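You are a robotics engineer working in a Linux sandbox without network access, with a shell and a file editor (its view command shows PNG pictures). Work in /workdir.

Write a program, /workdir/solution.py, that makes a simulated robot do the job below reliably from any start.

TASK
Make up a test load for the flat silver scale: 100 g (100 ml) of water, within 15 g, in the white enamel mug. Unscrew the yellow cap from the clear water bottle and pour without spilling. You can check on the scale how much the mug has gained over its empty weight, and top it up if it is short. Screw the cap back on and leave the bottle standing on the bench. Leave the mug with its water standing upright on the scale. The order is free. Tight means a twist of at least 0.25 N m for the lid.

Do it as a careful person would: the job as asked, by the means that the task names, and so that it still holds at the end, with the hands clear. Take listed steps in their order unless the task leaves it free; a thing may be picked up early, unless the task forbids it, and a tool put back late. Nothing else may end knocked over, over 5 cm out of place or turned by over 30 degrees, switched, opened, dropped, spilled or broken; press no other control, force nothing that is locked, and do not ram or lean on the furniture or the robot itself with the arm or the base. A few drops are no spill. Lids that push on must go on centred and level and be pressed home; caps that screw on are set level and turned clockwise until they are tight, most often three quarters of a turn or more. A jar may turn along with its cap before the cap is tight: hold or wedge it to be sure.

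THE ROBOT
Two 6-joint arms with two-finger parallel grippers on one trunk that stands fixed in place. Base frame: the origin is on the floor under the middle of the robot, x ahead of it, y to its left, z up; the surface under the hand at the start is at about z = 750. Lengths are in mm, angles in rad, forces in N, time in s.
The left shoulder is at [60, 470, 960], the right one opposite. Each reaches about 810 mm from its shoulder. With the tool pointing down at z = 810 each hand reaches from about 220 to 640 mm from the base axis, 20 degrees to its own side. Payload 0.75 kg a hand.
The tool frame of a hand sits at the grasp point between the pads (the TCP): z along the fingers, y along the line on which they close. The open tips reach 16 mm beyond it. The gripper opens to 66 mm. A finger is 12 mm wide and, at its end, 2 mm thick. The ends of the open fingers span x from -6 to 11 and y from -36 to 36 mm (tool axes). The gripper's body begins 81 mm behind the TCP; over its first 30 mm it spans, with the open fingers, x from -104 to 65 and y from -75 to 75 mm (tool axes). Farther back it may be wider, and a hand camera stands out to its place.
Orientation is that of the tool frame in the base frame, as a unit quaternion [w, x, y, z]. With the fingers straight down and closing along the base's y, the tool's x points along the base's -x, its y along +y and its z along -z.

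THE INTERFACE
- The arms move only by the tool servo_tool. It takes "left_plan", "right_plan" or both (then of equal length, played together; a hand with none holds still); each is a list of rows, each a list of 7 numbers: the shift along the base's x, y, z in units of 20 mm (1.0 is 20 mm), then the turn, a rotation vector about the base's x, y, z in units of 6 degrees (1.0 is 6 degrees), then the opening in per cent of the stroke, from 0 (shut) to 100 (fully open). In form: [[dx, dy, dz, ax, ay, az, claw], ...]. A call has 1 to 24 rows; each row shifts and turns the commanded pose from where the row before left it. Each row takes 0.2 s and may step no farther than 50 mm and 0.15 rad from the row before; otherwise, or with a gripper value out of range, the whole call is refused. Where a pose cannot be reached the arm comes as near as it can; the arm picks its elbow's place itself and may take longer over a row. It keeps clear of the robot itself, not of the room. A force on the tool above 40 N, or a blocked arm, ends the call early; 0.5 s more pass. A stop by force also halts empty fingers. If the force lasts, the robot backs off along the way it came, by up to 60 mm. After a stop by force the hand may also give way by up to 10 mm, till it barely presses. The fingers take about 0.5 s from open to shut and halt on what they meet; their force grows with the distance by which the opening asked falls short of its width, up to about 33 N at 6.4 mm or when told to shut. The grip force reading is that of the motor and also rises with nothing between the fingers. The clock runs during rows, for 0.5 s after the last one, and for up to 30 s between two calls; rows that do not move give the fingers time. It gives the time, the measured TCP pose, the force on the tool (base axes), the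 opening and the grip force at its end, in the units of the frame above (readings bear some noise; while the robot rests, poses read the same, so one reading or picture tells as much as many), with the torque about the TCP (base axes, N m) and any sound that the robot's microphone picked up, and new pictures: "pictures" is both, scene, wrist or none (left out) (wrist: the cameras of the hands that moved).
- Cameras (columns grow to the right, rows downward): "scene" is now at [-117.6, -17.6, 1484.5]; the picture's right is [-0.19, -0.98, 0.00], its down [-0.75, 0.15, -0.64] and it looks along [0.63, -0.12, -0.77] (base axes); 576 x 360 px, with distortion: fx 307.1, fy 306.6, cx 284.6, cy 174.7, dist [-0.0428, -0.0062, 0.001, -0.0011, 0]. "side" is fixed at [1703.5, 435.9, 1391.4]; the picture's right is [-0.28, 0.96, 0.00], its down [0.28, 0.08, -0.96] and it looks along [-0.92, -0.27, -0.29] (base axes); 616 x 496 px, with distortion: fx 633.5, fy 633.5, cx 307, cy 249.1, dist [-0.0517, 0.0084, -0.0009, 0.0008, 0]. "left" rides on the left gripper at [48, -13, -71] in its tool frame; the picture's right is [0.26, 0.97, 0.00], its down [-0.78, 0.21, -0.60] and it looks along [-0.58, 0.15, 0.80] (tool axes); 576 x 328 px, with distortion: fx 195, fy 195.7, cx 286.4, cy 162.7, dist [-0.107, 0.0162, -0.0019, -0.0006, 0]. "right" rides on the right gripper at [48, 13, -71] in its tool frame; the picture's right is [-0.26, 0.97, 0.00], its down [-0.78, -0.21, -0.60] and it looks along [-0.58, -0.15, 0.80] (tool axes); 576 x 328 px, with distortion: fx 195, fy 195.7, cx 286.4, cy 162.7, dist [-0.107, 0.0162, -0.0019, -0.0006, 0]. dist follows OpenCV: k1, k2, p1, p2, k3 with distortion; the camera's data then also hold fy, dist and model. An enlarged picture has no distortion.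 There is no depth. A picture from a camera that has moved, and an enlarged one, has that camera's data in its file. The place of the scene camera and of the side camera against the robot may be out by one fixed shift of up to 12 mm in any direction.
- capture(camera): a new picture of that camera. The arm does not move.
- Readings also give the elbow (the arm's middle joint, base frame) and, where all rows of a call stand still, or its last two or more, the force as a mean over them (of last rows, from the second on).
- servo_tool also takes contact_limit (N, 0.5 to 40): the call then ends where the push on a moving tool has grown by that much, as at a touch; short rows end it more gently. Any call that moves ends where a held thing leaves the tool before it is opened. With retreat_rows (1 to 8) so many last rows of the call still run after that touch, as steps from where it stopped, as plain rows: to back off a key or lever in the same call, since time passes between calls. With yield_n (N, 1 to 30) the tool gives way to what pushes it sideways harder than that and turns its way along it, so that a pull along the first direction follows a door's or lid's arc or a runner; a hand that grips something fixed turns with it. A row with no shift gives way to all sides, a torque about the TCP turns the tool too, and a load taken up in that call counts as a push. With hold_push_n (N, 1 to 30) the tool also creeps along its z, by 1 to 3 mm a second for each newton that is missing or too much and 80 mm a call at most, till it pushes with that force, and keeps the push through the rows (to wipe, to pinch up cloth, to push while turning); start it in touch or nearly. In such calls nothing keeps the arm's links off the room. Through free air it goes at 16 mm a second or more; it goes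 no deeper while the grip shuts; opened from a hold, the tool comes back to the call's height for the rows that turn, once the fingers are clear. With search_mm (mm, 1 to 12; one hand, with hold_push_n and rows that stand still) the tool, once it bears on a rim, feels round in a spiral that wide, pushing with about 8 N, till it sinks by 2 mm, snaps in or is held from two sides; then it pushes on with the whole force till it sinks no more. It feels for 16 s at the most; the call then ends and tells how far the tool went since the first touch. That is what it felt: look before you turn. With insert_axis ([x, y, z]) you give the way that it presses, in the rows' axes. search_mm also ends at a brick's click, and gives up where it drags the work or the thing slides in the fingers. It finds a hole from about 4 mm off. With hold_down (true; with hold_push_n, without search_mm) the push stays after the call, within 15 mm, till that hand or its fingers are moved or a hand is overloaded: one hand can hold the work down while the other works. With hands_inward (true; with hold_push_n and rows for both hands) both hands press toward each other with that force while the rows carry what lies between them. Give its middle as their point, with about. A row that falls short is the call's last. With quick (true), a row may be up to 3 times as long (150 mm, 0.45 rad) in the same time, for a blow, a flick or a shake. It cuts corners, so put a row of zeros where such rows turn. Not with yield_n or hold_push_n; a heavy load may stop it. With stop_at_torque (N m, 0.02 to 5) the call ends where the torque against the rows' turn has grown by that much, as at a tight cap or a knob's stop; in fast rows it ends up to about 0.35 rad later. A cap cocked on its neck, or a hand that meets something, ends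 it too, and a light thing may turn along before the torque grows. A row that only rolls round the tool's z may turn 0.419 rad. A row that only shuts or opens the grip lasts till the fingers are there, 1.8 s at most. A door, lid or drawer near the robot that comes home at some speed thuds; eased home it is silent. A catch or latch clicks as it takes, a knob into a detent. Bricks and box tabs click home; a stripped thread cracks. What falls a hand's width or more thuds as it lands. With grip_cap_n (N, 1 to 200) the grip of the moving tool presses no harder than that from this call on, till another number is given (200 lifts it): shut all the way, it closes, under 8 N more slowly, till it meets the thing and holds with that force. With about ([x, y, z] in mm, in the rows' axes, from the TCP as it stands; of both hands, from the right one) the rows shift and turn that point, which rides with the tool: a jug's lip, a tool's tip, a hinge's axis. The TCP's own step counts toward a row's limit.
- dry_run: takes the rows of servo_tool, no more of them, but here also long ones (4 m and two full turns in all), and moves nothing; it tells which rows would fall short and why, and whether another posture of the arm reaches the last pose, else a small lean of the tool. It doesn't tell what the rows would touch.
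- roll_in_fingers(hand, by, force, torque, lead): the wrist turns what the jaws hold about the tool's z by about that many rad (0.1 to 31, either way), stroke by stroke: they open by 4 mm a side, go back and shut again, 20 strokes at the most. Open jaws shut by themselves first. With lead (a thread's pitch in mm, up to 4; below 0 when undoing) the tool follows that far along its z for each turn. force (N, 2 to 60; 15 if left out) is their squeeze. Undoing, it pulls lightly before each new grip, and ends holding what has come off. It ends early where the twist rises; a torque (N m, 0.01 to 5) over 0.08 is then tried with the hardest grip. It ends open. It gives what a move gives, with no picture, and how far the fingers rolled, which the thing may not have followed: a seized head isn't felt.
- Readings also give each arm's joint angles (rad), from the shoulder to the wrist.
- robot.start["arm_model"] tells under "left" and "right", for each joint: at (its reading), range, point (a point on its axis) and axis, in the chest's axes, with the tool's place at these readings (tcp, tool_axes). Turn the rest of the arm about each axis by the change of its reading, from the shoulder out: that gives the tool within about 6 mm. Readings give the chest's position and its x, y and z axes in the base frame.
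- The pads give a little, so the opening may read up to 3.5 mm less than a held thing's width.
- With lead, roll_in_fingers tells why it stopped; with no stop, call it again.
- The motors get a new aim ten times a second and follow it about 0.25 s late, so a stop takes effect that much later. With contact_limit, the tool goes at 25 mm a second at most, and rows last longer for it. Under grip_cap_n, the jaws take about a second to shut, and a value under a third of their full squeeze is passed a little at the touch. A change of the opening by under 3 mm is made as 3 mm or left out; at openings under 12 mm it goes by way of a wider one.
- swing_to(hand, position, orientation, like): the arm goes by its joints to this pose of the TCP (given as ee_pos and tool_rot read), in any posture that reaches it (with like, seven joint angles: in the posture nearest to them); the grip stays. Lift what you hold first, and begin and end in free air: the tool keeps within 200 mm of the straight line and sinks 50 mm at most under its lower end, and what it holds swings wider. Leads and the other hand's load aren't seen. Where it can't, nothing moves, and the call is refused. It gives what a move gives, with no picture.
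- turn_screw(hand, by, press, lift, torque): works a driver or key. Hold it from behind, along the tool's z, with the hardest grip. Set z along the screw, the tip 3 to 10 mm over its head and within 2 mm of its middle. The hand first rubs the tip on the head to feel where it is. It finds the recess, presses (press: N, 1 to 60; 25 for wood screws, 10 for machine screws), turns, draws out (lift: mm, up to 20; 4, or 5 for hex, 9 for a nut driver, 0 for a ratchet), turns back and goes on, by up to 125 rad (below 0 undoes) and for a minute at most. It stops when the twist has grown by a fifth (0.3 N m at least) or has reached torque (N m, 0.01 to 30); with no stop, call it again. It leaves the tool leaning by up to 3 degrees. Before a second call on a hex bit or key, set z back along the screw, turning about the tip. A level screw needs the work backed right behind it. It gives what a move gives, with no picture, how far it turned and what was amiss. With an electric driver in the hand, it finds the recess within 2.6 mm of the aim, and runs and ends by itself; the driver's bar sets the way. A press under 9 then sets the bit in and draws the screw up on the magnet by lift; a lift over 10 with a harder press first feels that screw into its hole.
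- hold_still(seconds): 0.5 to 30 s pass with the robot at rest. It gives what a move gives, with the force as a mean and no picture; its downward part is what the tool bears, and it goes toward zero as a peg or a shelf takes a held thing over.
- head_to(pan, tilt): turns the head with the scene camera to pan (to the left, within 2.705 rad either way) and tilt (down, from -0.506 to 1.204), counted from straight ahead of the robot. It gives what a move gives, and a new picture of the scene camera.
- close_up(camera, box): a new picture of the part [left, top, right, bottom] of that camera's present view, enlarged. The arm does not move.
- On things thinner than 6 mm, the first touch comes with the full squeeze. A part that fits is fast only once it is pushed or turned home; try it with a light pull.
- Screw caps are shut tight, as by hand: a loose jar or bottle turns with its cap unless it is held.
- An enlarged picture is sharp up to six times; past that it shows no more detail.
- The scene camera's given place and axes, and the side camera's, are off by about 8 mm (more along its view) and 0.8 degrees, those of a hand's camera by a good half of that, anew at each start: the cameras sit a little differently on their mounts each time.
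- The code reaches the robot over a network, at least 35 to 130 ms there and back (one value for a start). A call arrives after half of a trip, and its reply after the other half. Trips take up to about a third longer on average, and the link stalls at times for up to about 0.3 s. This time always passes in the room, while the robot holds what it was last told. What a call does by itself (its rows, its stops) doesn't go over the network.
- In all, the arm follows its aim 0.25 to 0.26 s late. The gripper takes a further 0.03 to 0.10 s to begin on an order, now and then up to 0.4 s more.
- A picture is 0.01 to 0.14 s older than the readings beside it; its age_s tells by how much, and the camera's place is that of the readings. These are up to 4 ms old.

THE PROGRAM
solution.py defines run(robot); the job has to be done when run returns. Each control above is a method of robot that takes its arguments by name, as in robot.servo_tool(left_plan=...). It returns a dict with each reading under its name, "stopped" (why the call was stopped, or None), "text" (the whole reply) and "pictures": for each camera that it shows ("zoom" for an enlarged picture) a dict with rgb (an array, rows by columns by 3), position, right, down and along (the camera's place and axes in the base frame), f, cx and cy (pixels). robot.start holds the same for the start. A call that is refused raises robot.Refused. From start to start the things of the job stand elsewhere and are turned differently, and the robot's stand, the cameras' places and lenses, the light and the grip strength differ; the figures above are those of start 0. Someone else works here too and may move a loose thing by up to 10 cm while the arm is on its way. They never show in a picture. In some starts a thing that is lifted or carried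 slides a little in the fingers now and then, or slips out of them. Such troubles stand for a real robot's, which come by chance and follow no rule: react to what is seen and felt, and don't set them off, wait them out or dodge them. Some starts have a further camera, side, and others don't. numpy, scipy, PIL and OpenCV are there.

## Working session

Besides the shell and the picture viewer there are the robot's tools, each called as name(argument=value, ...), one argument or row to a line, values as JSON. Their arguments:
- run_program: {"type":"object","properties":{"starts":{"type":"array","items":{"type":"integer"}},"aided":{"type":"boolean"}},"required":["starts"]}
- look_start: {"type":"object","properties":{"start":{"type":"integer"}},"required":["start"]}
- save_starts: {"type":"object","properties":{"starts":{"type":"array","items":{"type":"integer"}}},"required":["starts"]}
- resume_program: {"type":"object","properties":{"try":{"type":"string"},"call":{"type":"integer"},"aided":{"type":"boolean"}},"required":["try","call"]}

Start 0 reads:
clock: 0.0
left_ee_pos: [281.7, 70.1, 1068.8]
left_tool_rot: [-0.003, 0.001, 1.0, 0.005]
left_wrist_force: [-1.3, -0.4, -0.1]
left_ft_torque: [0.02, 0.01, 0.02]
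left_grip_width: 65.9
left_grip_force: 0.0
left_joint angles: [1.065, 0.368, 0.0, 1.033, 0.0, 1.751, 1.063]
left_elbow: [139.0, 326.9, 1218.0]
right_ee_pos: [289.4, -205.0, 1113.5]
right_tool_rot: [-0.003, -0.001, 1.0, -0.004]
right_wrist_force: [-0.5, 0.0, -0.1]
right_ft_torque: [-0.02, 0.02, 0.01]
right_grip_width: 65.9
right_grip_force: 0.0
right_joint angles: [0.859, -0.009, 0.0, 1.401, 0.0, 1.759, 0.855]
right_elbow: [96.8, -427.1, 1259.9]
chest position: [0.1, -0.0, 959.9]
chest axes: [[1.0, 0.0, 0.0], [0.0, 1.0, 0.0], [0.0, 0.0, 1.0]]
head pan, tilt: [-0.194, 0.878]
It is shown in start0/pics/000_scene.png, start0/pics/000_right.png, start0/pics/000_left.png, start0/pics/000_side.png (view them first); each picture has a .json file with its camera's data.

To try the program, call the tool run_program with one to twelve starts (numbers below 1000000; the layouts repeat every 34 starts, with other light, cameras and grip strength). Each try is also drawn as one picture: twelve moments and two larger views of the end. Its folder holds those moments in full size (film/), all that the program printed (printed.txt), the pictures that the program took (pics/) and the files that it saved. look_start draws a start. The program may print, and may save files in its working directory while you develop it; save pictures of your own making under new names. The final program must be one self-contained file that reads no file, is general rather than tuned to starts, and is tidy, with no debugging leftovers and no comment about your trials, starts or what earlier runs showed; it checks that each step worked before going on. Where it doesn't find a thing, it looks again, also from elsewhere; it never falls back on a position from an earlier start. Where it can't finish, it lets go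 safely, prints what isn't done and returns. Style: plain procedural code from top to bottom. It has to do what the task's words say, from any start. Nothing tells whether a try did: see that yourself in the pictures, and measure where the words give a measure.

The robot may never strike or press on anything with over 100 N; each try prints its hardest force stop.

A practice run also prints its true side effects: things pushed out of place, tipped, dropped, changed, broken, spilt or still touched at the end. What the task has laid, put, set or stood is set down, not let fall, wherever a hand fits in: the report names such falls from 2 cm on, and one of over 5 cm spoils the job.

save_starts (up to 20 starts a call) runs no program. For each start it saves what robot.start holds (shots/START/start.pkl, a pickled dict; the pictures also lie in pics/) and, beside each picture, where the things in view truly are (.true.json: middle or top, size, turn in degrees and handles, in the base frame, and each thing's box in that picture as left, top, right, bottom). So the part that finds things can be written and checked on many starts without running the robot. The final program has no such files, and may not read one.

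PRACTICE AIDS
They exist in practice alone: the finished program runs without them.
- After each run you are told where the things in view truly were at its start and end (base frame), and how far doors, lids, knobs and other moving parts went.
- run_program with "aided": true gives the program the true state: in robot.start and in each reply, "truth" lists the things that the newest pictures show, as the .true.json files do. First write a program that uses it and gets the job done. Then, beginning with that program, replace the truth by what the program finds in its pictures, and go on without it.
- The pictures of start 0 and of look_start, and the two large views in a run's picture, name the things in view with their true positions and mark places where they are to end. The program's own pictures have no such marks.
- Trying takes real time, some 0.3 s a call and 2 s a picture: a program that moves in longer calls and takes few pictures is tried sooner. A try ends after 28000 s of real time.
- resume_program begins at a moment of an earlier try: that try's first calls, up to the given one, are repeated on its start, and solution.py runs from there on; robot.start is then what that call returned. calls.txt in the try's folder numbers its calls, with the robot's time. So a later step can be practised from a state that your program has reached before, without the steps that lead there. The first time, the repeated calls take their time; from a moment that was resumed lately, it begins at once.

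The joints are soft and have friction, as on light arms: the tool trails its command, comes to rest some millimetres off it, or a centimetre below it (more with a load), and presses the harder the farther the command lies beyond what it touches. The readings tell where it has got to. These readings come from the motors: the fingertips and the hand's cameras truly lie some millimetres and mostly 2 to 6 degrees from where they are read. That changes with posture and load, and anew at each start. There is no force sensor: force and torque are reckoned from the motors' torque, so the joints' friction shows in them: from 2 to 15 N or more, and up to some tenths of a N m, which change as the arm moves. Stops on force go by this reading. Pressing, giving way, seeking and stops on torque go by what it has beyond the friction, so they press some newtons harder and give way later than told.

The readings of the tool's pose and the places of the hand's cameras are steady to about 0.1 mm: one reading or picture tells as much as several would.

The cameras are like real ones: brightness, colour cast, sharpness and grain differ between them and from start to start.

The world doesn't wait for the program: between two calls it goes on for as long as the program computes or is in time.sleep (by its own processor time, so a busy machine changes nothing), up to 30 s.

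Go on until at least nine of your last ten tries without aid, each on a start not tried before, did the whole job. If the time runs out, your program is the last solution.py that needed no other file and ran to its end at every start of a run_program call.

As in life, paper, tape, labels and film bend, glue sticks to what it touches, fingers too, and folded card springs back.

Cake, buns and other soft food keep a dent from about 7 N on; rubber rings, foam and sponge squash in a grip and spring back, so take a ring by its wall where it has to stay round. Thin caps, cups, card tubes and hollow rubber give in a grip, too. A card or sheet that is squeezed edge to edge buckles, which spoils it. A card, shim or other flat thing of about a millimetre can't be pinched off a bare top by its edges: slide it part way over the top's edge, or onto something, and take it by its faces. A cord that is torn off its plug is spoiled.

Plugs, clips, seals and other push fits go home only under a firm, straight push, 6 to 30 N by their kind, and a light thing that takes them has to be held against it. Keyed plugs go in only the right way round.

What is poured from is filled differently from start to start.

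```bash
cd /workdir; ls -laR . | head -50; cat start0/pics/*.json; nproc; free -g; python3 -V
```

```text
.:
total 16
drwxr-xr-x  4 agent agent 4096 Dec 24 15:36 .
drwxr-xr-x 22 root  root  4096 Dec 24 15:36 ..
drwxr-xr-x  2 agent agent 4096 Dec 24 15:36 pics
drwxr-xr-x  3 agent agent 4096 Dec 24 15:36 start0

./pics:
total 8
drwxr-xr-x 2 agent agent 4096 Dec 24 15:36 .
drwxr-xr-x 4 agent agent 4096 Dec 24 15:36 ..

./start0:
total 12
drwxr-xr-x 3 agent agent 4096 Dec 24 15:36 .
drwxr-xr-x 4 agent agent 4096 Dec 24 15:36 ..
drwxr-xr-x 2 agent agent 4096 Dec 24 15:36 pics

./start0/pics:
total 1196
drwxr-xr-x 2 agent agent   4096 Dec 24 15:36 .
drwxr-xr-x 3 agent agent   4096 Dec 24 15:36 ..
-rw-r--r-- 1 agent agent    273 Jan  1  1970 000_left.json
-rw-r--r-- 1 agent agent 228871 Jan  1  1970 000_left.png
-rw-r--r-- 1 agent agent    276 Jan  1  1970 000_right.json
-rw-r--r-- 1 agent agent 295601 Jan  1  1970 000_right.png
-rw-r--r-- 1 agent agent    277 Jan  1  1970 000_scene.json
-rw-r--r-- 1 agent agent 273712 Jan  1  1970 000_scene.png
-rw-r--r-- 1 agent agent    276 Jan  1  1970 000_side.json
-rw-r--r-- 1 agent agent 396016 Jan  1  1970 000_side.png
{"position": [232.9, 56.8, 1140.1], "right": [-0.254, 0.9672, 0.0137], "down": [0.7792, 0.1962, 0.5954], "along": [0.5731, 0.1619, -0.8034], "f": 195.0, "cx": 286.4, "cy": 162.7, "fy": 195.7, "dist": [-0.107, 0.0162, -0.0019, -0.0006, 0], "model": "radial", "age_s": 0.028}{"position": [242.1, -191.6, 1184.4], "right": [0.2554, 0.9668, -0.008], "down": [0.7797, -0.201, 0.5931], "along": [0.5718, -0.1577, -0.8051], "f": 195.0, "cx": 286.4, "cy": 162.7, "fy": 195.7, "dist": [-0.107, 0.0162, -0.0019, -0.0006, 0], "model": "radial", "age_s": 0.053}{"position": [-117.6, -17.6, 1484.5], "right": [-0.1928, -0.9812, 0.0], "down":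 [-0.7545, 0.1482, -0.6394], "along": [0.6274, -0.1233, -0.7689], "f": 307.1, "cx": 284.6, "cy": 174.7, "fy": 306.6, "dist": [-0.0428, -0.0062, 0.001, -0.0011, 0], "model": "radial", "age_s": 0.047}{"position": [1703.5, 435.9, 1391.4], "right": [-0.2796, 0.9601, 0.0], "down": [0.2766, 0.0806, -0.9576], "along": [-0.9194, -0.2677, -0.2881], "f": 633.5, "cx": 307.0, "cy": 249.1, "fy": 633.5, "dist": [-0.0517, 0.0084, -0.0009, 0.0008, 0], "model": "radial", "age_s": 0.027}2
               total        used        free      shared  buff/cache   available
Mem:               3           0           3           0           0           3
Swap:              0           0           0
Python 3.13.15
```

View /workdir/start0/pics/000_scene.png

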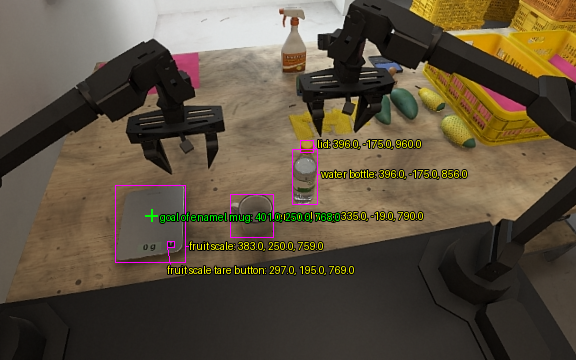

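View /workdir/start0/pics/000_right.png

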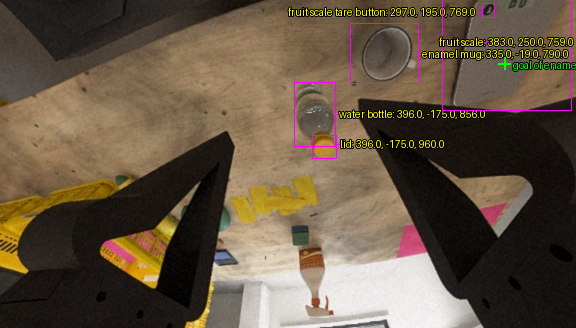

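View /workdir/start0/pics/000_left.png

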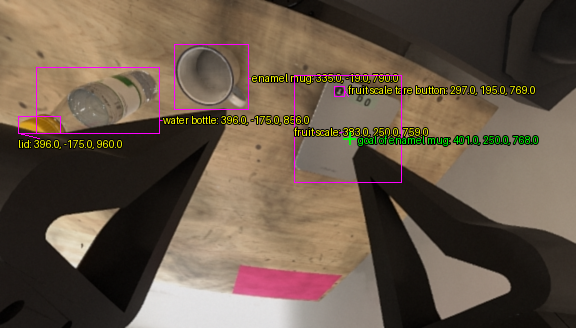

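View /workdir/start0/pics/000_side.png

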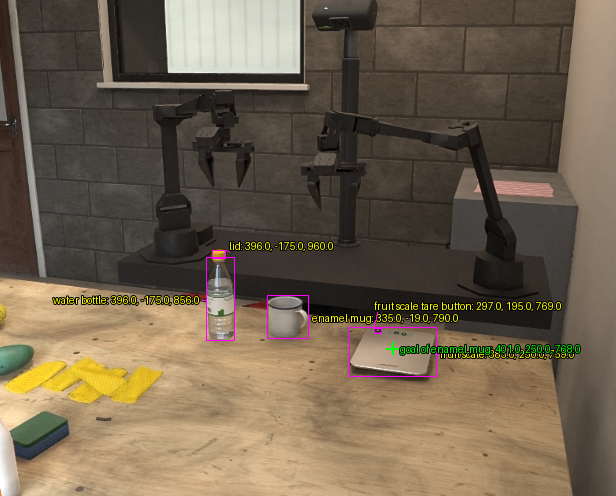

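save_starts(
  starts=[0,1,2,3,4,5,6,7,8,9,10,11,12,13,14,15,16,17,18,19],
)

```text
shots/0: start.pkl, pics/000_scene.true.json, pics/000_right.true.json, pics/000_left.true.json, pics/000_side.true.json
shots/1: start.pkl, pics/000_scene.true.json, pics/000_right.true.json, pics/000_left.true.json, pics/000_side.true.json
shots/2: start.pkl, pics/000_scene.true.json, pics/000_right.true.json, pics/000_left.true.json, pics/000_side.true.json
shots/3: start.pkl, pics/000_scene.true.json, pics/000_right.true.json, pics/000_left.true.json, pics/000_side.true.json
shots/4: start.pkl, pics/000_scene.true.json, pics/000_right.true.json, pics/000_left.true.json, pics/000_side.true.json
shots/5: start.pkl, pics/000_scene.true.json, pics/000_right.true.json, pics/000_left.true.json, pics/000_side.true.json
shots/6: start.pkl, pics/000_scene.true.json, pics/000_right.true.json, pics/000_left.true.json, pics/000_side.true.json
shots/7: start.pkl, pics/000_scene.true.json, pics/000_right.true.json, pics/000_left.true.json, pics/000_side.true.json
shots/8: start.pkl, pics/000_scene.true.json, pics/000_right.true.json, pics/000_left.true.json, pics/000_side.true.json
shots/9: start.pkl, pics/000_scene.true.json, pics/000_right.true.json, pics/000_left.true.json, pics/000_side.true.json
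shots/10: start.pkl, pics/000_scene.true.json, pics/000_right.true.json, pics/000_left.true.json
shots/11: start.pkl, pics/000_scene.true.json, pics/000_right.true.json, pics/000_left.true.json, pics/000_side.true.json
shots/12: start.pkl, pics/000_scene.true.json, pics/000_right.true.json, pics/000_left.true.json, pics/000_side.true.json
shots/13: start.pkl, pics/000_scene.true.json, pics/000_right.true.json, pics/000_left.true.json, pics/000_side.true.json
shots/14: start.pkl, pics/000_scene.true.json, pics/000_right.true.json, pics/000_left.true.json, pics/000_side.true.json
shots/15: start.pkl, pics/000_scene.true.json, pics/000_right.true.json, pics/000_left.true.json, pics/000_side.true.json
shots/16: start.pkl, pics/000_scene.true.json, pics/000_right.true.json, pics/000_left.true.json, pics/000_side.true.json
shots/17: start.pkl, pics/000_scene.true.json, pics/000_right.true.json, pics/000_left.true.json, pics/000_side.true.json
shots/18: start.pkl, pics/000_scene.true.json, pics/000_right.true.json, pics/000_left.true.json, pics/000_side.true.json
shots/19: start.pkl, pics/000_scene.true.json, pics/000_right.true.json, pics/000_left.true.json, pics/000_side.true.json
```

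save_starts(
  starts=[20,21,22,23,24,25,26,27,28,29,30,31,32,33],
)

```text
shots/20: start.pkl, pics/000_scene.true.json, pics/000_right.true.json, pics/000_left.true.json, pics/000_side.true.json
shots/21: start.pkl, pics/000_scene.true.json, pics/000_right.true.json, pics/000_left.true.json, pics/000_side.true.json
shots/22: start.pkl, pics/000_scene.true.json, pics/000_right.true.json, pics/000_left.true.json, pics/000_side.true.json
shots/23: start.pkl, pics/000_scene.true.json, pics/000_right.true.json, pics/000_left.true.json, pics/000_side.true.json
shots/24: start.pkl, pics/000_scene.true.json, pics/000_right.true.json, pics/000_left.true.json, pics/000_side.true.json
shots/25: start.pkl, pics/000_scene.true.json, pics/000_right.true.json, pics/000_left.true.json, pics/000_side.true.json
shots/26: start.pkl, pics/000_scene.true.json, pics/000_right.true.json, pics/000_left.true.json, pics/000_side.true.json
shots/27: start.pkl, pics/000_scene.true.json, pics/000_right.true.json, pics/000_left.true.json, pics/000_side.true.json
shots/28: start.pkl, pics/000_scene.true.json, pics/000_right.true.json, pics/000_left.true.json, pics/000_side.true.json
shots/29: start.pkl, pics/000_scene.true.json, pics/000_right.true.json, pics/000_left.true.json, pics/000_side.true.json
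shots/30: start.pkl, pics/000_scene.true.json, pics/000_right.true.json, pics/000_left.true.json, pics/000_side.true.json
shots/31: start.pkl, pics/000_scene.true.json, pics/000_right.true.json, pics/000_left.true.json, pics/000_side.true.json
shots/32: start.pkl, pics/000_scene.true.json, pics/000_right.true.json, pics/000_left.true.json, pics/000_side.true.json
shots/33: start.pkl, pics/000_scene.true.json, pics/000_right.true.json, pics/000_left.true.json, pics/000_side.true.json
```

```bash
cd /workdir; cat shots/0/pics/000_scene.true.json; echo; python3 -c "
import pickle,json
s=pickle.load(open('shots/0/start.pkl','rb'))
for k,v in s.items():
    if k=='pictures':
        print({c:{a:(b if a!='rgb' else b.shape) for a,b in p.items()} for c,p in v.items()})
    elif k=='text': print(k, v[:1500])
    else: print(k,v)
"; pip list 2>/dev/null | head -40
```

```text
{"time_s": 0.0, "things": [{"name": "water bottle", "centre": [396.0, -175.0, 856.0], "size": [64.0, 64.0, 213.0], "yaw": -65.0, "tilt": 0, "foot_top_z": [750.0, 963.0], "box": [292, 149, 317, 204]}, {"name": "enamel mug", "centre": [335.0, -19.0, 790.0], "size": [118.0, 86.0, 80.0], "yaw": 63.0, "tilt": 0, "foot_top_z": [750.0, 830.0], "handles": [[361.0, 32.0, 801.0]], "box": [230, 194, 273, 237]}, {"name": "fruit scale pan", "top": [401.0, 250.0, 768.0], "size": [146.0, 140.0], "yaw": -90.0}, {"name": "lid", "centre": [396.0, -175.0, 960.0], "size": [32.0, 32.0, 13.0], "yaw": -65.0, "tilt": 0, "foot_top_z": [953.0, 966.0], "box": [300, 140, 313, 152]}, {"name": "fruit scale tare button", "centre": [297.0, 195.0, 769.0], "handles": [[297.0, 195.0, 771.0]], "moves": "slides", "axis": [0.0, 0.0, -1.0], "now": -0.0, "shut_open": [0.0, 2.0], "box": [167, 241, 174, 247]}, {"name": "fruit scale", "centre": [383.0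, 250.0, 759.0], "size": [170.0, 220.0, 18.0], "yaw": -90.0, "tilt": 0, "foot_top_z": [750.0, 768.0], "box": [115, 185, 185, 262]}]}
stopped None
text clock: 0.0
left_ee_pos: [281.7, 70.1, 1068.8]
left_tool_rot: [-0.003, 0.001, 1.0, 0.005]
left_wrist_force: [-1.3, -0.4, -0.1]
left_ft_torque: [0.02, 0.01, 0.02]
left_grip_width: 65.9
left_grip_force: 0.0
left_joint angles: [1.065, 0.368, 0.0, 1.033, 0.0, 1.751, 1.063]
left_elbow: [139.0, 326.9, 1218.0]
right_ee_pos: [289.4, -205.0, 1113.5]
right_tool_rot: [-0.003, -0.001, 1.0, -0.004]
right_wrist_force: [-0.5, 0.0, -0.1]
right_ft_torque: [-0.02, 0.02, 0.01]
right_grip_width: 65.9
right_grip_force: 0.0
right_joint angles: [0.859, -0.009, 0.0, 1.401, 0.0, 1.759, 0.855]
right_elbow: [96.8, -427.1, 1259.9]
chest position: [0.1, -0.0, 959.9]
chest axes: [[1.0, 0.0, 0.0], [0.0, 1.0, 0.0], [0.0, 0.0, 1.0]]
head pan, tilt: [-0.194, 0.878]
clock 0.0
left_ee_pos [281.7, 70.1, 1068.8]
left_tool_rot [-0.003, 0.001, 1.0, 0.005]
left_wrist_force [-1.3, -0.4, -0.1]
left_ft_torque [0.02, 0.01, 0.02]
left_grip_width 65.9
left_grip_force 0.0
left_joint angles [1.065, 0.368, 0.0, 1.033, 0.0, 1.751, 1.063]
left_elbow [139.0, 326.9, 1218.0]
right_ee_pos [289.4, -205.0, 1113.5]
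right_tool_rot [-0.003, -0.001, 1.0, -0.004]
right_wrist_force [-0.5, 0.0, -0.1]
right_ft_torque [-0.02, 0.02, 0.01]
right_grip_width 65.9
right_grip_force 0.0
right_joint angles [0.859, -0.009, 0.0, 1.401, 0.0, 1.759, 0.855]
right_elbow [96.8, -427.1, 1259.9]
chest position [0.1, -0.0, 959.9]
chest axes [[1.0, 0.0, 0.0], [0.0, 1.0, 0.0], [0.0, 0.0, 1.0]]
head pan, tilt [-0.194, 0.878]
{'scene': {'position': array([-117.6,  -17.6, 1484.5]), 'right': array([-0.1928, -0.9812,  0.    ]), 'down': array([-0.7545,  0.1482, -0.6394]), 'along': array([ 0.6274, -0.1233, -0.7689]), 'f': 307.1, 'cx': 284.6, 'cy': 174.7, 'fy': 306.6, 'dist': array([-0.0428, -0.0062,  0.001 , -0.0011,  0.    ]), 'model': 'radial', 'age_s': 0.047, 'rgb': (360, 576, 3)}, 'right': {'position': array([ 242.1, -191.6, 1184.4]), 'right': array([ 0.2554,  0.9668, -0.008 ]), 'down': array([ 0.7797, -0.201 ,  0.5931]), 'along': array([ 0.5718, -0.1577, -0.8051]), 'f': 195.0, 'cx': 286.4, 'cy': 162.7, 'fy': 195.7, 'dist': array([-0.107 ,  0.0162, -0.0019, -0.0006,  0.    ]), 'model': 'radial', 'age_s': 0.053, 'rgb': (328, 576, 3)}, 'left': {'position': array([ 232.9,   56.8, 1140.1]), 'right': array([-0.254 ,  0.9672,  0.0137]), 'down': array([0.7792, 0.1962, 0.5954]), 'along': array([ 0.5731,  0.1619, -0.8034]), 'f': 195.0, 'cx': 286.4, 'cy': 162.7, 'fy': 195.7, 'dist': array([-0.107 ,  0.0162, -0.0019, -0.0006,  0.    ]), 'model': 'radial', 'age_s': 0.028, 'rgb': (328, 576, 3)}, 'side': {'position': array([1703.5,  435.9, 1391.4]), 'right': array([-0.2796,  0.9601,  0.    ]), 'down': array([ 0.2766,  0.0806, -0.9576]), 'along': array([-0.9194, -0.2677, -0.2881]), 'f': 633.5, 'cx': 307.0, 'cy': 249.1, 'fy': 633.5, 'dist': array([-0.0517,  0.0084, -0.0009,  0.0008,  0.    ]), 'model': 'radial', 'age_s': 0.027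, 'rgb': (496, 616, 3)}}
arm_model {'left': {'at': [1.065, 0.36879, 0.0, 1.03376, -0.00052, 1.75091, 1.06325], 'range': [[-3.05433, 3.05433], [-1.81514, 1.22173], [0.0, 0.0], [0.03491, 3.10669], [-3.05433, 3.05433], [-1.8326, 2.19911], [-3.05433, 3.05433]], 'point': [[60.0, 470.0, -48.1], [60.0, 470.0, 0.0], [60.0, 470.0, 0.0], [139.3, 326.8, 258.4], [234.8, 154.3, 291.9], [282.6, 68.1, 308.7], [282.0, 69.2, 203.9]], 'axis': [[0.0, 0.0, -1.0], [0.8748, 0.4844, 0.0], [0.0, 0.0, 0.0], [0.8748, 0.4844, 0.0], [-0.4776, 0.8625, -0.1676], [0.8748, 0.4845, 0.0005], [0.0052, -0.0104, 0.9999]], 'slides': [False, False, False, False, False, False, False], 'tcp': [281.6, 70.2, 108.9], 'tool_axes': [[-1.0, 0.0009, 0.0044], [0.0009, 0.9999, 0.0104], [-0.0044, 0.0104, -0.9999]]}, 'right': {'at': [0.85818, -0.0082, 0.0, 1.40202, -0.0007, 1.75859, 0.85539], 'range': [[-3.05433, 3.05433], [-1.81514, 1.22173], [0.0, 0.0], [0.03491, 3.10669], [-3.05433, 3.05433], [-1.8326, 2.19911], [-3.05433, 3.05433]], 'point': [[60.0, -470.0, -48.0], [60.0, -470.0, 0.0], [60.0, -470.0, 0.0], [97.3, -426.8, 300.5], [226.1, -277.8, 335.7], [290.4, -203.3, 353.3], [289.7, -204.3, 248.5]], 'axis': [[0.0, 0.0, 1.0], [-0.7566, 0.6539, 0.0], [0.0, 0.0, 0.0], [-0.7566, 0.6539, 0.0], [0.6437, 0.7448, 0.176], [-0.7565, 0.654, -0.0007], [-0.0067, -0.0087, -0.9999]], 'slides': [False, False, False, False, False, False, False], 'tcp': [289.2, -205.1, 153.5], 'tool_axes': [[-1.0, -0.0018, 0.0059], [-0.0018, 1.0, -0.0087], [-0.0059, -0.0087, -0.9999]]}}
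```

```bash
cd /workdir; python3 -c "
import pickle,json,glob
for i in range(34):
    s=pickle.load(open(f'shots/{i}/start.pkl','rb'))
    T={}
    for f in glob.glob(f'shots/{i}/pics/*.true.json'):
        for t in json.load(open(f))['things']: T[t['name']]=t
    b=T['water bottle'];m=T['enamel mug'];c=T['fruit scale'];l=T['lid'];p=T['fruit scale pan']
    I=lambda v:[int(x) for x in v]
    print(i,'B',I(b['centre'][:2]),I(b['size'][1:]),'M',I(m['centre']),I(m['size']),int(m['yaw']),'S',I(c['centre'][:2]),int(c['yaw']),'L',I(l['size'][1:]), len(T), s['head pan, tilt'])
"; python3 -c "
import sys
import importlib
for m in ['torch','sklearn','scipy','cv2','numpy','matplotlib','skimage','numba','mujoco']:
    try: print(m, importlib.import_module(m).__version__)
    except Exception as e: print(m,'no')
"; which gcc g++
```

```text
0 B [396, -175] [64, 213] M [335, -19, 790] [118, 86, 80] 63 S [383, 250] -90 L [32, 13] 6 [-0.194, 0.878]
torch no
sklearn no
scipy 1.16.1
cv2 4.12.0
numpy 2.3.5
matplotlib no
skimage no
numba no
mujoco 3.10.0Traceback (most recent call last):
  File "<string>", line 10, in <module>
    print(i,'B',I(b['centre'][:2]),I(b['size'][1:]),'M',I(m['centre']),I(m['size']),int(m['yaw']),'S',I(c['centre'][:2]),int(c['yaw']),'L',I(l['size'][1:]), len(T), s['head pan, tilt'])
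                                                                                                                                                                     ~^^^^^^^^^^^^^^^^^^
KeyError: 'head pan, tilt'
which: no gcc in (/usr/local/sbin:/usr/local/bin:/usr/sbin:/usr/bin:/sbin:/bin)
which: no g++ in (/usr/local/sbin:/usr/local/bin:/usr/sbin:/usr/bin:/sbin:/bin)
```

```bash
cd /workdir; mkdir -p dev; cat > dev/sheet.py <<'E'
import pickle,sys,numpy as np,cv2
cam=sys.argv[1]; ids=[int(a) for a in sys.argv[2:]]
ims=[]
for i in ids:
    s=pickle.load(open(f'shots/{i}/start.pkl','rb'))
    im=s['pictures'][cam]['rgb'].copy()
    cv2.putText(im,str(i),(5,20),0,0.7,(255,0,0),2)
    ims.append(im)
while len(ims)%3: ims.append(ims[0]*0)
cv2.imwrite('dev/sheet.png',np.vstack([np.hstack(ims[k:k+3]) for k in range(0,len(ims),3)])[:,:,::-1])
E
python3 dev/sheet.py scene 1 2 3 4 5 6 7 8 9 10 11 12
```

```text
(no output)
```

View /workdir/dev/sheet.png

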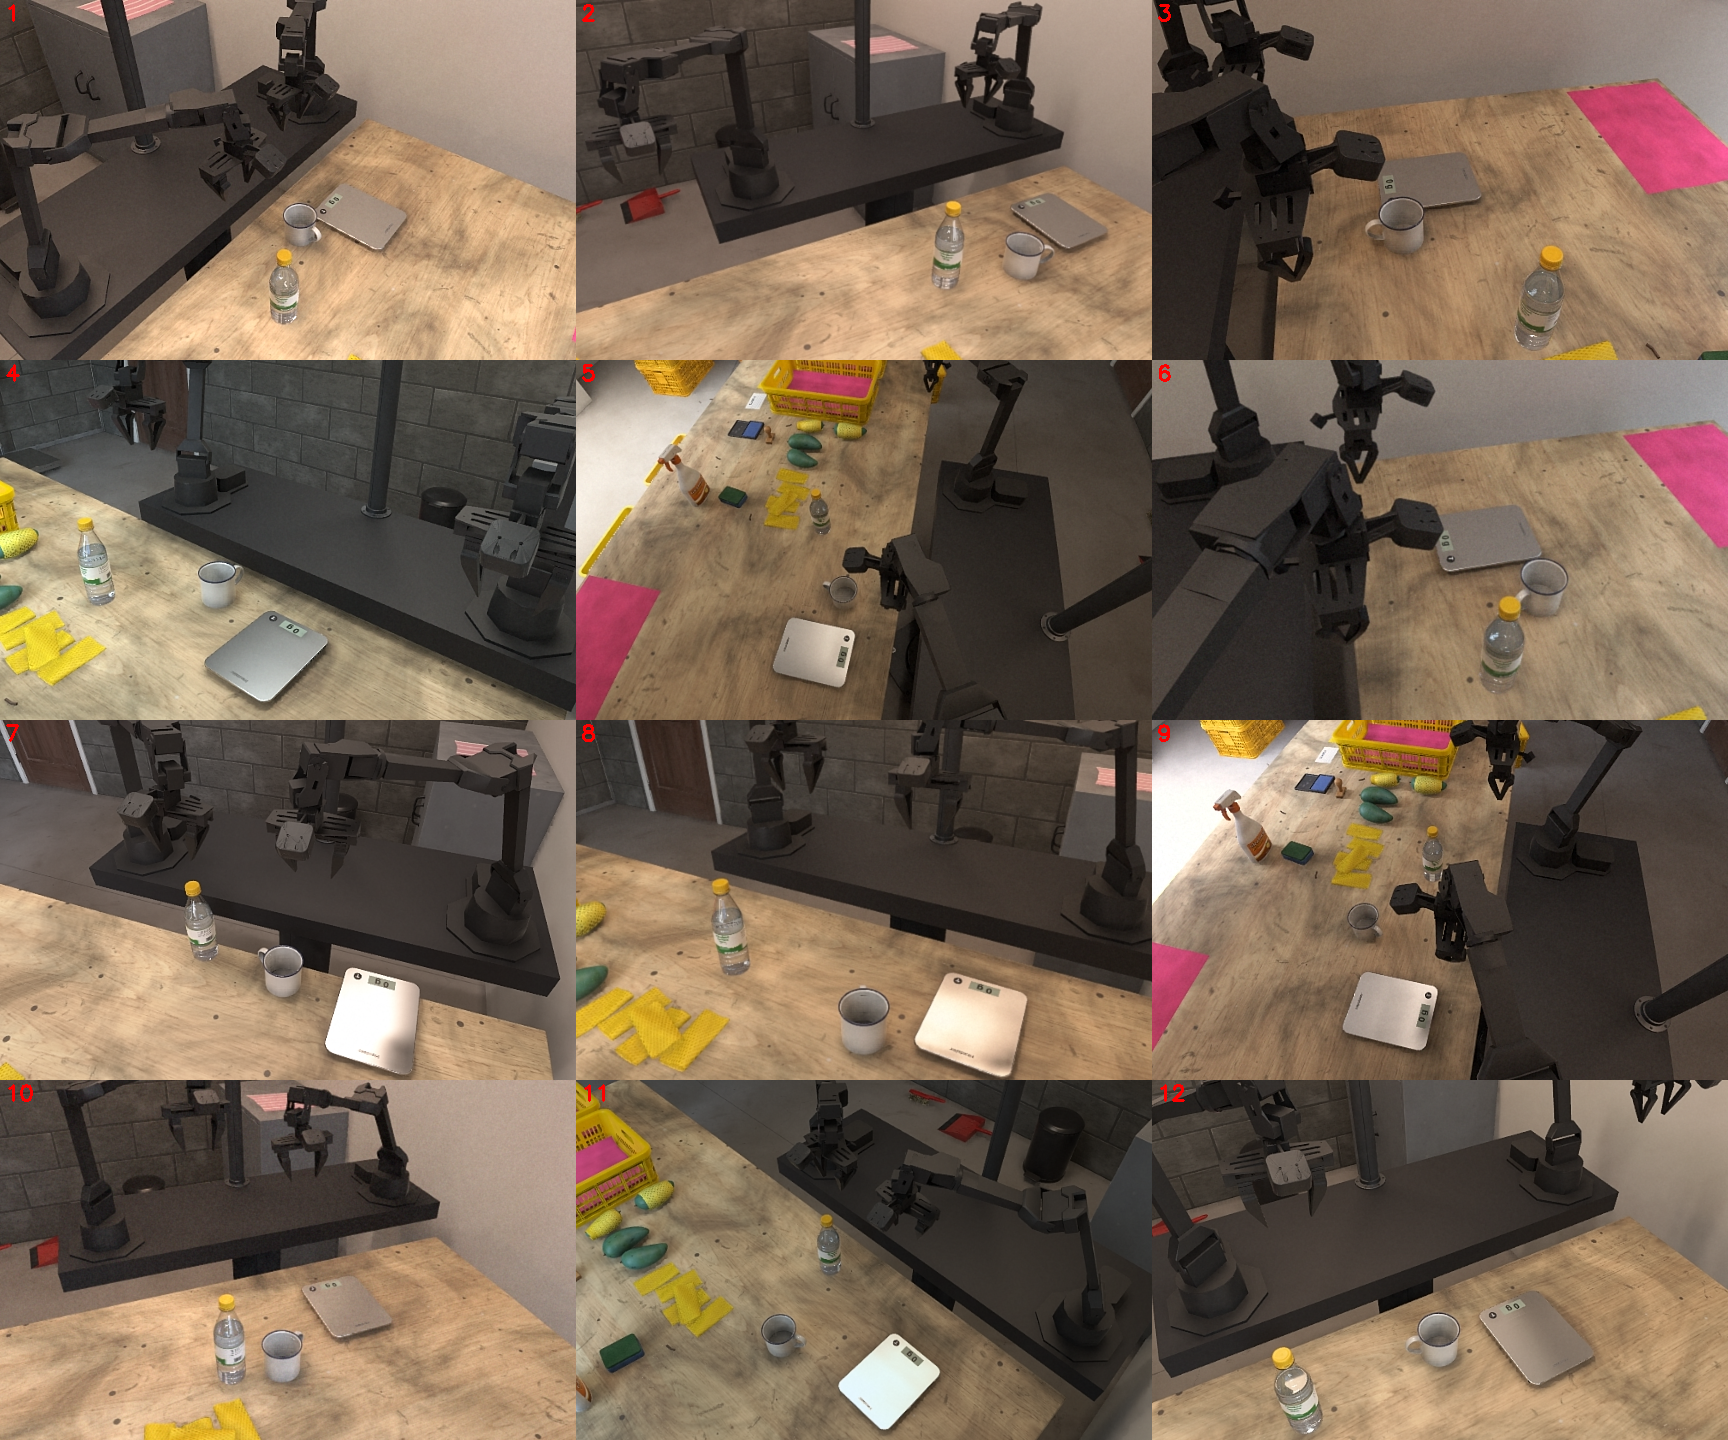

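```bash
cd /workdir; python3 -c "
import pickle,json,glob
for i in range(34):
    s=pickle.load(open(f'shots/{i}/start.pkl','rb'))
    T={}
    for f in glob.glob(f'shots/{i}/pics/*.true.json'):
        for t in json.load(open(f))['things']: T[t['name']]=t
    b=T['water bottle'];m=T['enamel mug'];c=T['fruit scale'];l=T['lid'];p=T['fruit scale pan']
    I=lambda v:[int(x) for x in v]
    P=s['pictures']
    print(i,'B',I(b['centre']),I(b['size'][1:]),'M',I(m['centre'][:2]),I(m['size'][1:]),int(m['yaw']),'S',I(c['centre'][:2]),int(c['yaw']),'cam',I(P['scene']['position']),int(P['scene']['f']),int(P['left']['f']),'L',I(s['left_ee_pos']),'R',I(s['right_ee_pos']), 'H' if 'head pan, tilt' in s else '')
print(s['text'], s['pictures']['side']['position'],s['pictures']['left']['rgb'].shape)
"
```

```text
0 B [396, -175, 856] [64, 213] M [335, -19] [86, 80] 63 S [383, 250] -90 cam [-117, -17, 1484] 307 195 L [281, 70, 1068] R [289, -205, 1113] H
1 B [447, -164, 856] [64, 213] M [349, 49] [86, 80] -10 S [430, 205] -90 cam [825, -638, 1708] 476 195 L [267, 113, 1069] R [319, -153, 1068] 
2 B [528, -153, 856] [64, 213] M [584, 47] [86, 80] 62 S [480, 264] -90 cam [1162, -683, 1505] 456 195 L [272, 98, 1069] R [318, -728, 1082] Traceback (most recent call last):
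  File "<string>", line 8, in <module>
    b=T['water bottle'];m=T['enamel mug'];c=T['fruit scale'];l=T['lid'];p=T['fruit scale pan']
                                            ~^^^^^^^^^^^^^^^
KeyError: 'fruit scale'
```

```bash
cd /workdir; python3 -c "
import pickle,json,glob
for i in range(34):
    s=pickle.load(open(f'shots/{i}/start.pkl','rb'))
    T={}
    for f in glob.glob(f'shots/{i}/pics/*.true.json'):
        for t in json.load(open(f))['things']: T[t['name'].replace('fruit ','').replace('kitchen ','')]=t
    if 'scale' not in T: print(i,list(T)); continue
    b=T['water bottle'];m=T['enamel mug'];c=T['scale'];l=T['lid']
    I=lambda v:[int(x) for x in v]
    P=s['pictures']
    print(i,'B',I(b['centre'][:2]),I(b['size'][1:]),'M',I(m['centre'][:2]),I(m['size'][1:]),int(m['yaw']),'S',I(c['centre'][:2]),int(c['yaw']),'cam',I(P['scene']['position']),int(P['scene']['f']),'L',I(s['left_ee_pos']),'R',I(s['right_ee_pos']), 'H' if 'head pan, tilt' in s else '')
print(s['text'], s['pictures']['side']['position'],s['pictures']['left']['rgb'].shape)
"
```

```text
0 B [396, -175] [64, 213] M [335, -19] [86, 80] 63 S [383, 250] -90 cam [-117, -17, 1484] 307 L [281, 70, 1068] R [289, -205, 1113] H
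1 B [447, -164] [64, 213] M [349, 49] [86, 80] -10 S [430, 205] -90 cam [825, -638, 1708] 476 L [267, 113, 1069] R [319, -153, 1068] 
2 B [528, -153] [64, 213] M [584, 47] [86, 80] 62 S [480, 264] -90 cam [1162, -683, 1505] 456 L [272, 98, 1069] R [318, -728, 1082] 
3 ['water bottle', 'enamel mug', 'scale pan', 'lid', 'scale tare button']
4 ['water bottle', 'enamel mug', 'scale pan', 'lid']
5 B [580, -240] [64, 213] M [449, 8] [86, 80] -12 S [480, 198] -90 cam [291, 359, 1768] 314 L [280, 76, 1068] R [283, -757, 1056] 
6 B [490, -76] [64, 213] M [603, 60] [86, 80] -153 S [552, 250] -90 cam [321, -448, 1509] 476 L [315, 162, 1068] R [265, -116, 1069] 
7 B [288, -176] [64, 213] M [305, 22] [86, 80] -112 S [338, 250] -90 cam [824, 230, 1471] 381 L [279, 78, 1068] R [304, -180, 1069] 
8 B [493, -256] [64, 213] M [534, 77] [86, 80] -153 S [430, 256] -90 cam [1047, 320, 1378] 434 L [275, 91, 1068] R [296, -194, 1115] 
9 B [426, -367] [64, 213] M [563, -111] [86, 80] 152 S [430, 103] -90 cam [268, 322, 1638] 331 L [289, 26, 1067] R [258, -329, 1175] 
10 B [599, -255] [64, 213] M [615, -132] [86, 80] 121 S [480, 88] -90 cam [1343, -420, 1553] 476 L [288, 37, 1067] R [272, -226, 1164] 
11 B [333, -173] [64, 213] M [594, -63] [86, 80] 114 S [479, 200] -90 cam [912, 514, 1886] 476 L [284, 53, 1068] R [309, -171, 1097] 
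12 ['water bottle', 'enamel mug', 'scale pan', 'lid']
13 B [299, -267] [64, 213] M [400, 47] [86, 80] 60 S [312, 250] -90 cam [553, 605, 1458] 356 L [282, 68, 1068] R [387, -320, 1069] 
14 ['water bottle', 'enamel mug', 'scale pan', 'lid']
15 B [318, -37] [64, 213] M [495, 41] [86, 80] 12 S [378, 250] -90 cam [547, -392, 1535] 476 L [260, 128, 1119] R [278, -78, 1068] 
16 B [352, -324] [64, 213] M [507, -154] [86, 80] -164 S [430, 56] -90 cam [-224, -395, 1384] 476 L [290, 5, 1068] R [293, -297, 1169] 
17 B [453, -209] [64, 213] M [599, -68] [86, 80] -29 S [513, 200] -90 cam [909, 60, 1615] 398 L [284, 57, 1067] R [380, -284, 1069] 
18 B [369, -135] [64, 213] M [299, 97] [86, 80] -56 S [328, 300] -90 cam [-34, -323, 1593] 476 L [269, 107, 1069] R [273, -96, 1107] 
19 B [482, -305] [64, 213] M [396, -101] [86, 80] -22 S [430, 147] -90 cam [-52, -393, 1643] 476 L [396, 470, 1065] R [382, -317, 1069] 
20 B [494, -164] [64, 213] M [575, 75] [86, 80] -57 S [558, 250] -90 cam [965, -520, 1779] 476 L [270, 104, 1069] R [322, -723, 1057] 
21 B [424, -319] [64, 213] M [572, -100] [86, 80] 148 S [430, 86] -90 cam [561, 469, 1491] 355 L [290, 6, 1067] R [271, -228, 1154] 
22 B [511, -20] [64, 213] M [559, 126] [86, 80] -40 S [559, 300] -90 cam [993, 304, 1701] 397 L [305, 178, 1094] R [362, -673, 1053] 
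23 B [315, -101] [64, 213] M [580, 30] [86, 80] 148 S [430, 253] -90 cam [647, 605, 1568] 383 L [270, 104, 1068] R [276, -88, 1107] 
24 B [229, -135] [64, 213] M [395, 15] [86, 80] 175 S [332, 200] -90 cam [714, 234, 1549] 368 L [276, 87, 1068] R [310, -171, 1123] 
25 B [403, -213] [64, 213] M [412, 50] [86, 80] -111 S [380, 229] -90 cam [659, -368, 1572] 451 L [279, 78, 1100] R [308, -174, 1093] 
26 B [357, -118] [64, 213] M [571, 199] [86, 80] -99 S [430, 372] -90 cam [895, -187, 1593] 476 L [316, 161, 1069] R [286, -47, 1067] 
27 B [455, -187] [64, 213] M [596, 162] [86, 80] -100 S [480, 329] -90 cam [983, 568, 1924] 476 L [264, 119, 1069] R [317, -155, 1069] 
28 B [408, -147] [64, 213] M [499, -13] [86, 80] -54 S [430, 173] -90 cam [271, 595, 1457] 355 L [282, 68, 1067] R [298, -190, 1102] 
29 B [469, -177] [64, 213] M [430, -1] [86, 80] 146 S [437, 200] -90 cam [301, -588, 1437] 476 L [280, 73, 1091] R [317, -157, 1069] 
30 B [507, -166] [64, 213] M [561, 2] [86, 80] -18 S [430, 244] -90 cam [339, 584, 1550] 337 L [274, 94, 1068] R [299, -188, 1136] 
31 B [239, -126] [64, 213] M [419, 46] [86, 80] -104 S [347, 300] -90 cam [-254, 507, 1509] 456 L [274, 97, 1068] R [315, -161, 1069] 
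32 B [481, -84] [64, 213] M [365, 70] [86, 80] -65 S [430, 329] -90 cam [389, -494, 1446] 476 L [359, 215, 1069] R [280, -73, 1068] 
33 B [351, -221] [64, 213] M [336, 11] [86, 80] 145 S [422, 250] -90 cam [-46, -330, 1634] 476 L [283, 60, 1067] R [385, -291, 1070] 
clock: 0.0
left_ee_pos: [283.9, 60.7, 1067.7]
left_tool_rot: [-0.004, 0.0, 1.0, 0.006]
left_wrist_force: [-0.4, -0.1, 0.5]
left_ft_torque: [-0.01, -0.06, -0.01]
left_grip_width: 66.0
left_grip_force: 0.0
left_joint angles: [1.07, 0.412, 0.0, 0.97, 0.0, 1.773, 1.07]
left_elbow: [144.0, 317.1, 1211.1]
right_ee_pos: [385.3, -291.6, 1070.1]
right_tool_rot: [-0.004, 0.0, 1.0, -0.003]
right_wrist_force: [0.4, 0.1, 0.2]
right_ft_torque: [0.02, 0.04, 0.02]
right_grip_width: 66.0
right_grip_force: 0.0
right_joint angles: [0.503, 0.047, 0.0, 1.482, 0.0, 1.625, 0.501]
right_elbow: [124.0, -434.9, 1257.1]
chest position: [0.0, -0.0, 960.0]
chest axes: [[1.0, -0.0002, 0.0], [0.0002, 1.0, 0.0], [0.0, 0.0, 1.0]] [ 819.6 -981.7 1283.9] (328, 576, 3)
```

```bash
cd /workdir; for i in 3 4 12 14; do cat shots/$i/pics/000_scene.true.json | cut -c1-900; echo; done; python3 -c "
import pickle
for i in range(34):
    s=pickle.load(open(f'shots/{i}/start.pkl','rb')); P=s['pictures']
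    print(i, P['scene']['rgb'].shape[:2], P['left']['f'],P['right']['f'], (P['side']['position'].astype(int).tolist(),P['side']['f']) if 'side' in P else None, end=' | ')
"; python3 dev/sheet.py left 1 2 4 7 8 9 11 13 16
```

```text
{"time_s": 0.0, "things": [{"name": "water bottle", "centre": [683.0, -209.0, 856.0], "size": [64.0, 64.0, 213.0], "yaw": -74.0, "tilt": 0, "foot_top_z": [750.0, 963.0], "box": [362, 257, 413, 351]}, {"name": "enamel mug", "centre": [483.0, 44.0, 790.0], "size": [118.0, 86.0, 80.0], "yaw": -173.0, "tilt": 0, "foot_top_z": [750.0, 830.0], "handles": [[427.0, 37.0, 801.0]], "box": [212, 197, 273, 254]}, {"name": "fruit scale pan", "top": [592.0, 200.0, 768.0], "size": [146.0, 140.0], "yaw": -90.0}, {"name": "lid", "centre": [683.0, -209.0, 960.0], "size": [32.0, 32.0, 13.0], "yaw": -74.0, "tilt": 0, "foot_top_z": [953.0, 966.0], "box": [388, 246, 411, 268]}, {"name": "fruit scale tare button", "centre": [488.0, 145.0, 769.0], "handles": [[488.0, 145.0, 771.0]], "moves": "slides", "axis": [0.0, 0.0, -1.0], "now": -0.0, "shut_open": [0.0, 2.0]}]}

{"time_s": 0.0, "things": [{"name": "water bottle", "centre": [475.0, -374.0, 856.0], "size": [64.0, 64.0, 213.0], "yaw": 91.0, "tilt": 0, "foot_top_z": [750.0, 963.0], "box": [77, 165, 115, 246]}, {"name": "enamel mug", "centre": [284.0, -148.0, 790.0], "size": [118.0, 86.0, 80.0], "yaw": 168.0, "tilt": 0, "foot_top_z": [750.0, 830.0], "handles": [[229.0, -136.0, 801.0]], "box": [198, 201, 244, 248]}, {"name": "fruit scale pan", "top": [398.0, 69.0, 768.0], "size": [146.0, 140.0], "yaw": -90.0}, {"name": "lid", "centre": [475.0, -374.0, 960.0], "size": [32.0, 32.0, 13.0], "yaw": 91.0, "tilt": 0, "foot_top_z": [953.0, 966.0], "box": [77, 158, 93, 169]}]}

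{"time_s": 0.0, "things": [{"name": "water bottle", "centre": [384.0, -381.0, 856.0], "size": [64.0, 64.0, 213.0], "yaw": 66.0, "tilt": 0, "foot_top_z": [750.0, 963.0], "box": [121, 276, 171, 355]}, {"name": "enamel mug", "centre": [360.0, -95.0, 790.0], "size": [118.0, 86.0, 80.0], "yaw": -98.0, "tilt": 0, "foot_top_z": [750.0, 830.0], "handles": [[352.0, -151.0, 801.0]], "box": [253, 232, 308, 287]}, {"name": "fruit scale pan", "top": [448.0, 125.0, 768.0], "size": [146.0, 140.0], "yaw": -90.0}, {"name": "lid", "centre": [384.0, -381.0, 960.0], "size": [32.0, 32.0, 13.0], "yaw": 66.0, "tilt": 0, "foot_top_z": [953.0, 966.0], "box": [120, 267, 141, 287]}]}

{"time_s": 0.0, "things": [{"name": "water bottle", "centre": [340.0, -447.0, 856.0], "size": [64.0, 64.0, 213.0], "yaw": -129.0, "tilt": 0, "foot_top_z": [750.0, 963.0], "box": [247, 112, 268, 165]}, {"name": "enamel mug", "centre": [292.0, -97.0, 790.0], "size": [118.0, 86.0, 80.0], "yaw": 143.0, "tilt": 0, "foot_top_z": [750.0, 830.0], "handles": [[247.0, -63.0, 801.0]], "box": [252, 208, 290, 249]}, {"name": "fruit scale pan", "top": [398.0, 71.0, 768.0], "size": [146.0, 140.0], "yaw": -90.0}, {"name": "lid", "centre": [340.0, -447.0, 960.0], "size": [32.0, 32.0, 13.0], "yaw": -129.0, "tilt": 0, "foot_top_z": [953.0, 966.0], "box": [251, 106, 260, 115]}]}

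0 (360, 576) 195.0 195.0 ([1703, 435, 1391], 633.5) | 1 (360, 576) 195.0 195.0 ([-147, -550, 1194], 633.5) | 2 (360, 576) 195.0 195.0 ([1335, 188, 1269], 520.1) | 3 (360, 576) 195.0 195.0 ([69, -1373, 1542], 633.5) | 4 (360, 576) 195.0 195.0 ([-482, -388, 1276], 568.9) | 5 (360, 576) 195.0 195.0 ([1056, 479, 1168], 571.2) | 6 (360, 576) 195.0 195.0 ([1148, -752, 1202], 633.5) | 7 (360, 576) 195.0 195.0 ([-171, -542, 1303], 633.5) | 8 (360, 576) 195.0 195.0 ([631, -689, 1319], 626.8) | 9 (360, 576) 195.0 195.0 ([931, 455, 1190], 567.2) | 10 (360, 576) 195.0 195.0 None | 11 (360, 576) 195.0 195.0 ([1019, 466, 1177], 548.9) | 12 (360, 576) 195.0 195.0 ([1482, 392, 1316], 620.9) | 13 (360, 576) 195.0 195.0 ([1004, 240, 1235], 562.7) | 14 (360, 576) 195.0 195.0 ([-576, -311, 1163], 594.7) | 15 (360, 576) 195.0 195.0 ([-132, -444, 1295], 633.5) | 16 (360, 576) 195.0 195.0 ([-103, -1013, 1425], 633.5) | 17 (360, 576) 195.0 195.0 ([1088, -391, 1201], 550.6) | 18 (360, 576) 195.0 195.0 ([432, -645, 1106], 560.6) | 19 (360, 576) 195.0 195.0 ([202, -1147, 1191], 633.5) | 20 (360, 576) 195.0 195.0 ([1138, 487, 1202], 558.2) | 21 (360, 576) 195.0 195.0 ([1126, -47, 1283], 566.0) | 22 (360, 576) 195.0 195.0 ([600, -1061, 1383], 633.5) | 23 (360, 576) 195.0 195.0 ([-7, 553, 1568], 558.0) | 24 (360, 576) 195.0 195.0 ([807, -419, 1159], 609.0) | 25 (360, 576) 195.0 195.0 ([776, 625, 1183], 530.1) | 26 (360, 576) 195.0 195.0 ([1409, -370, 1352], 633.5) | 27 (360, 576) 195.0 195.0 ([1480, -275, 1402], 633.5) | 28 (360, 576) 195.0 195.0 ([-99, -517, 1174], 633.5) | 29 (360, 576) 195.0 195.0 ([-206, -462, 1142], 633.5) | 30 (360, 576) 195.0 195.0 ([239, -651, 1263], 633.5) | 31 (360, 576) 195.0 195.0 ([-144, -595, 1186], 633.5) | 32 (360, 576) 195.0 195.0 ([585, -1248, 1584], 633.5) | 33 (360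, 576) 195.0 195.0 ([819, -981, 1283], 633.5) | 
```

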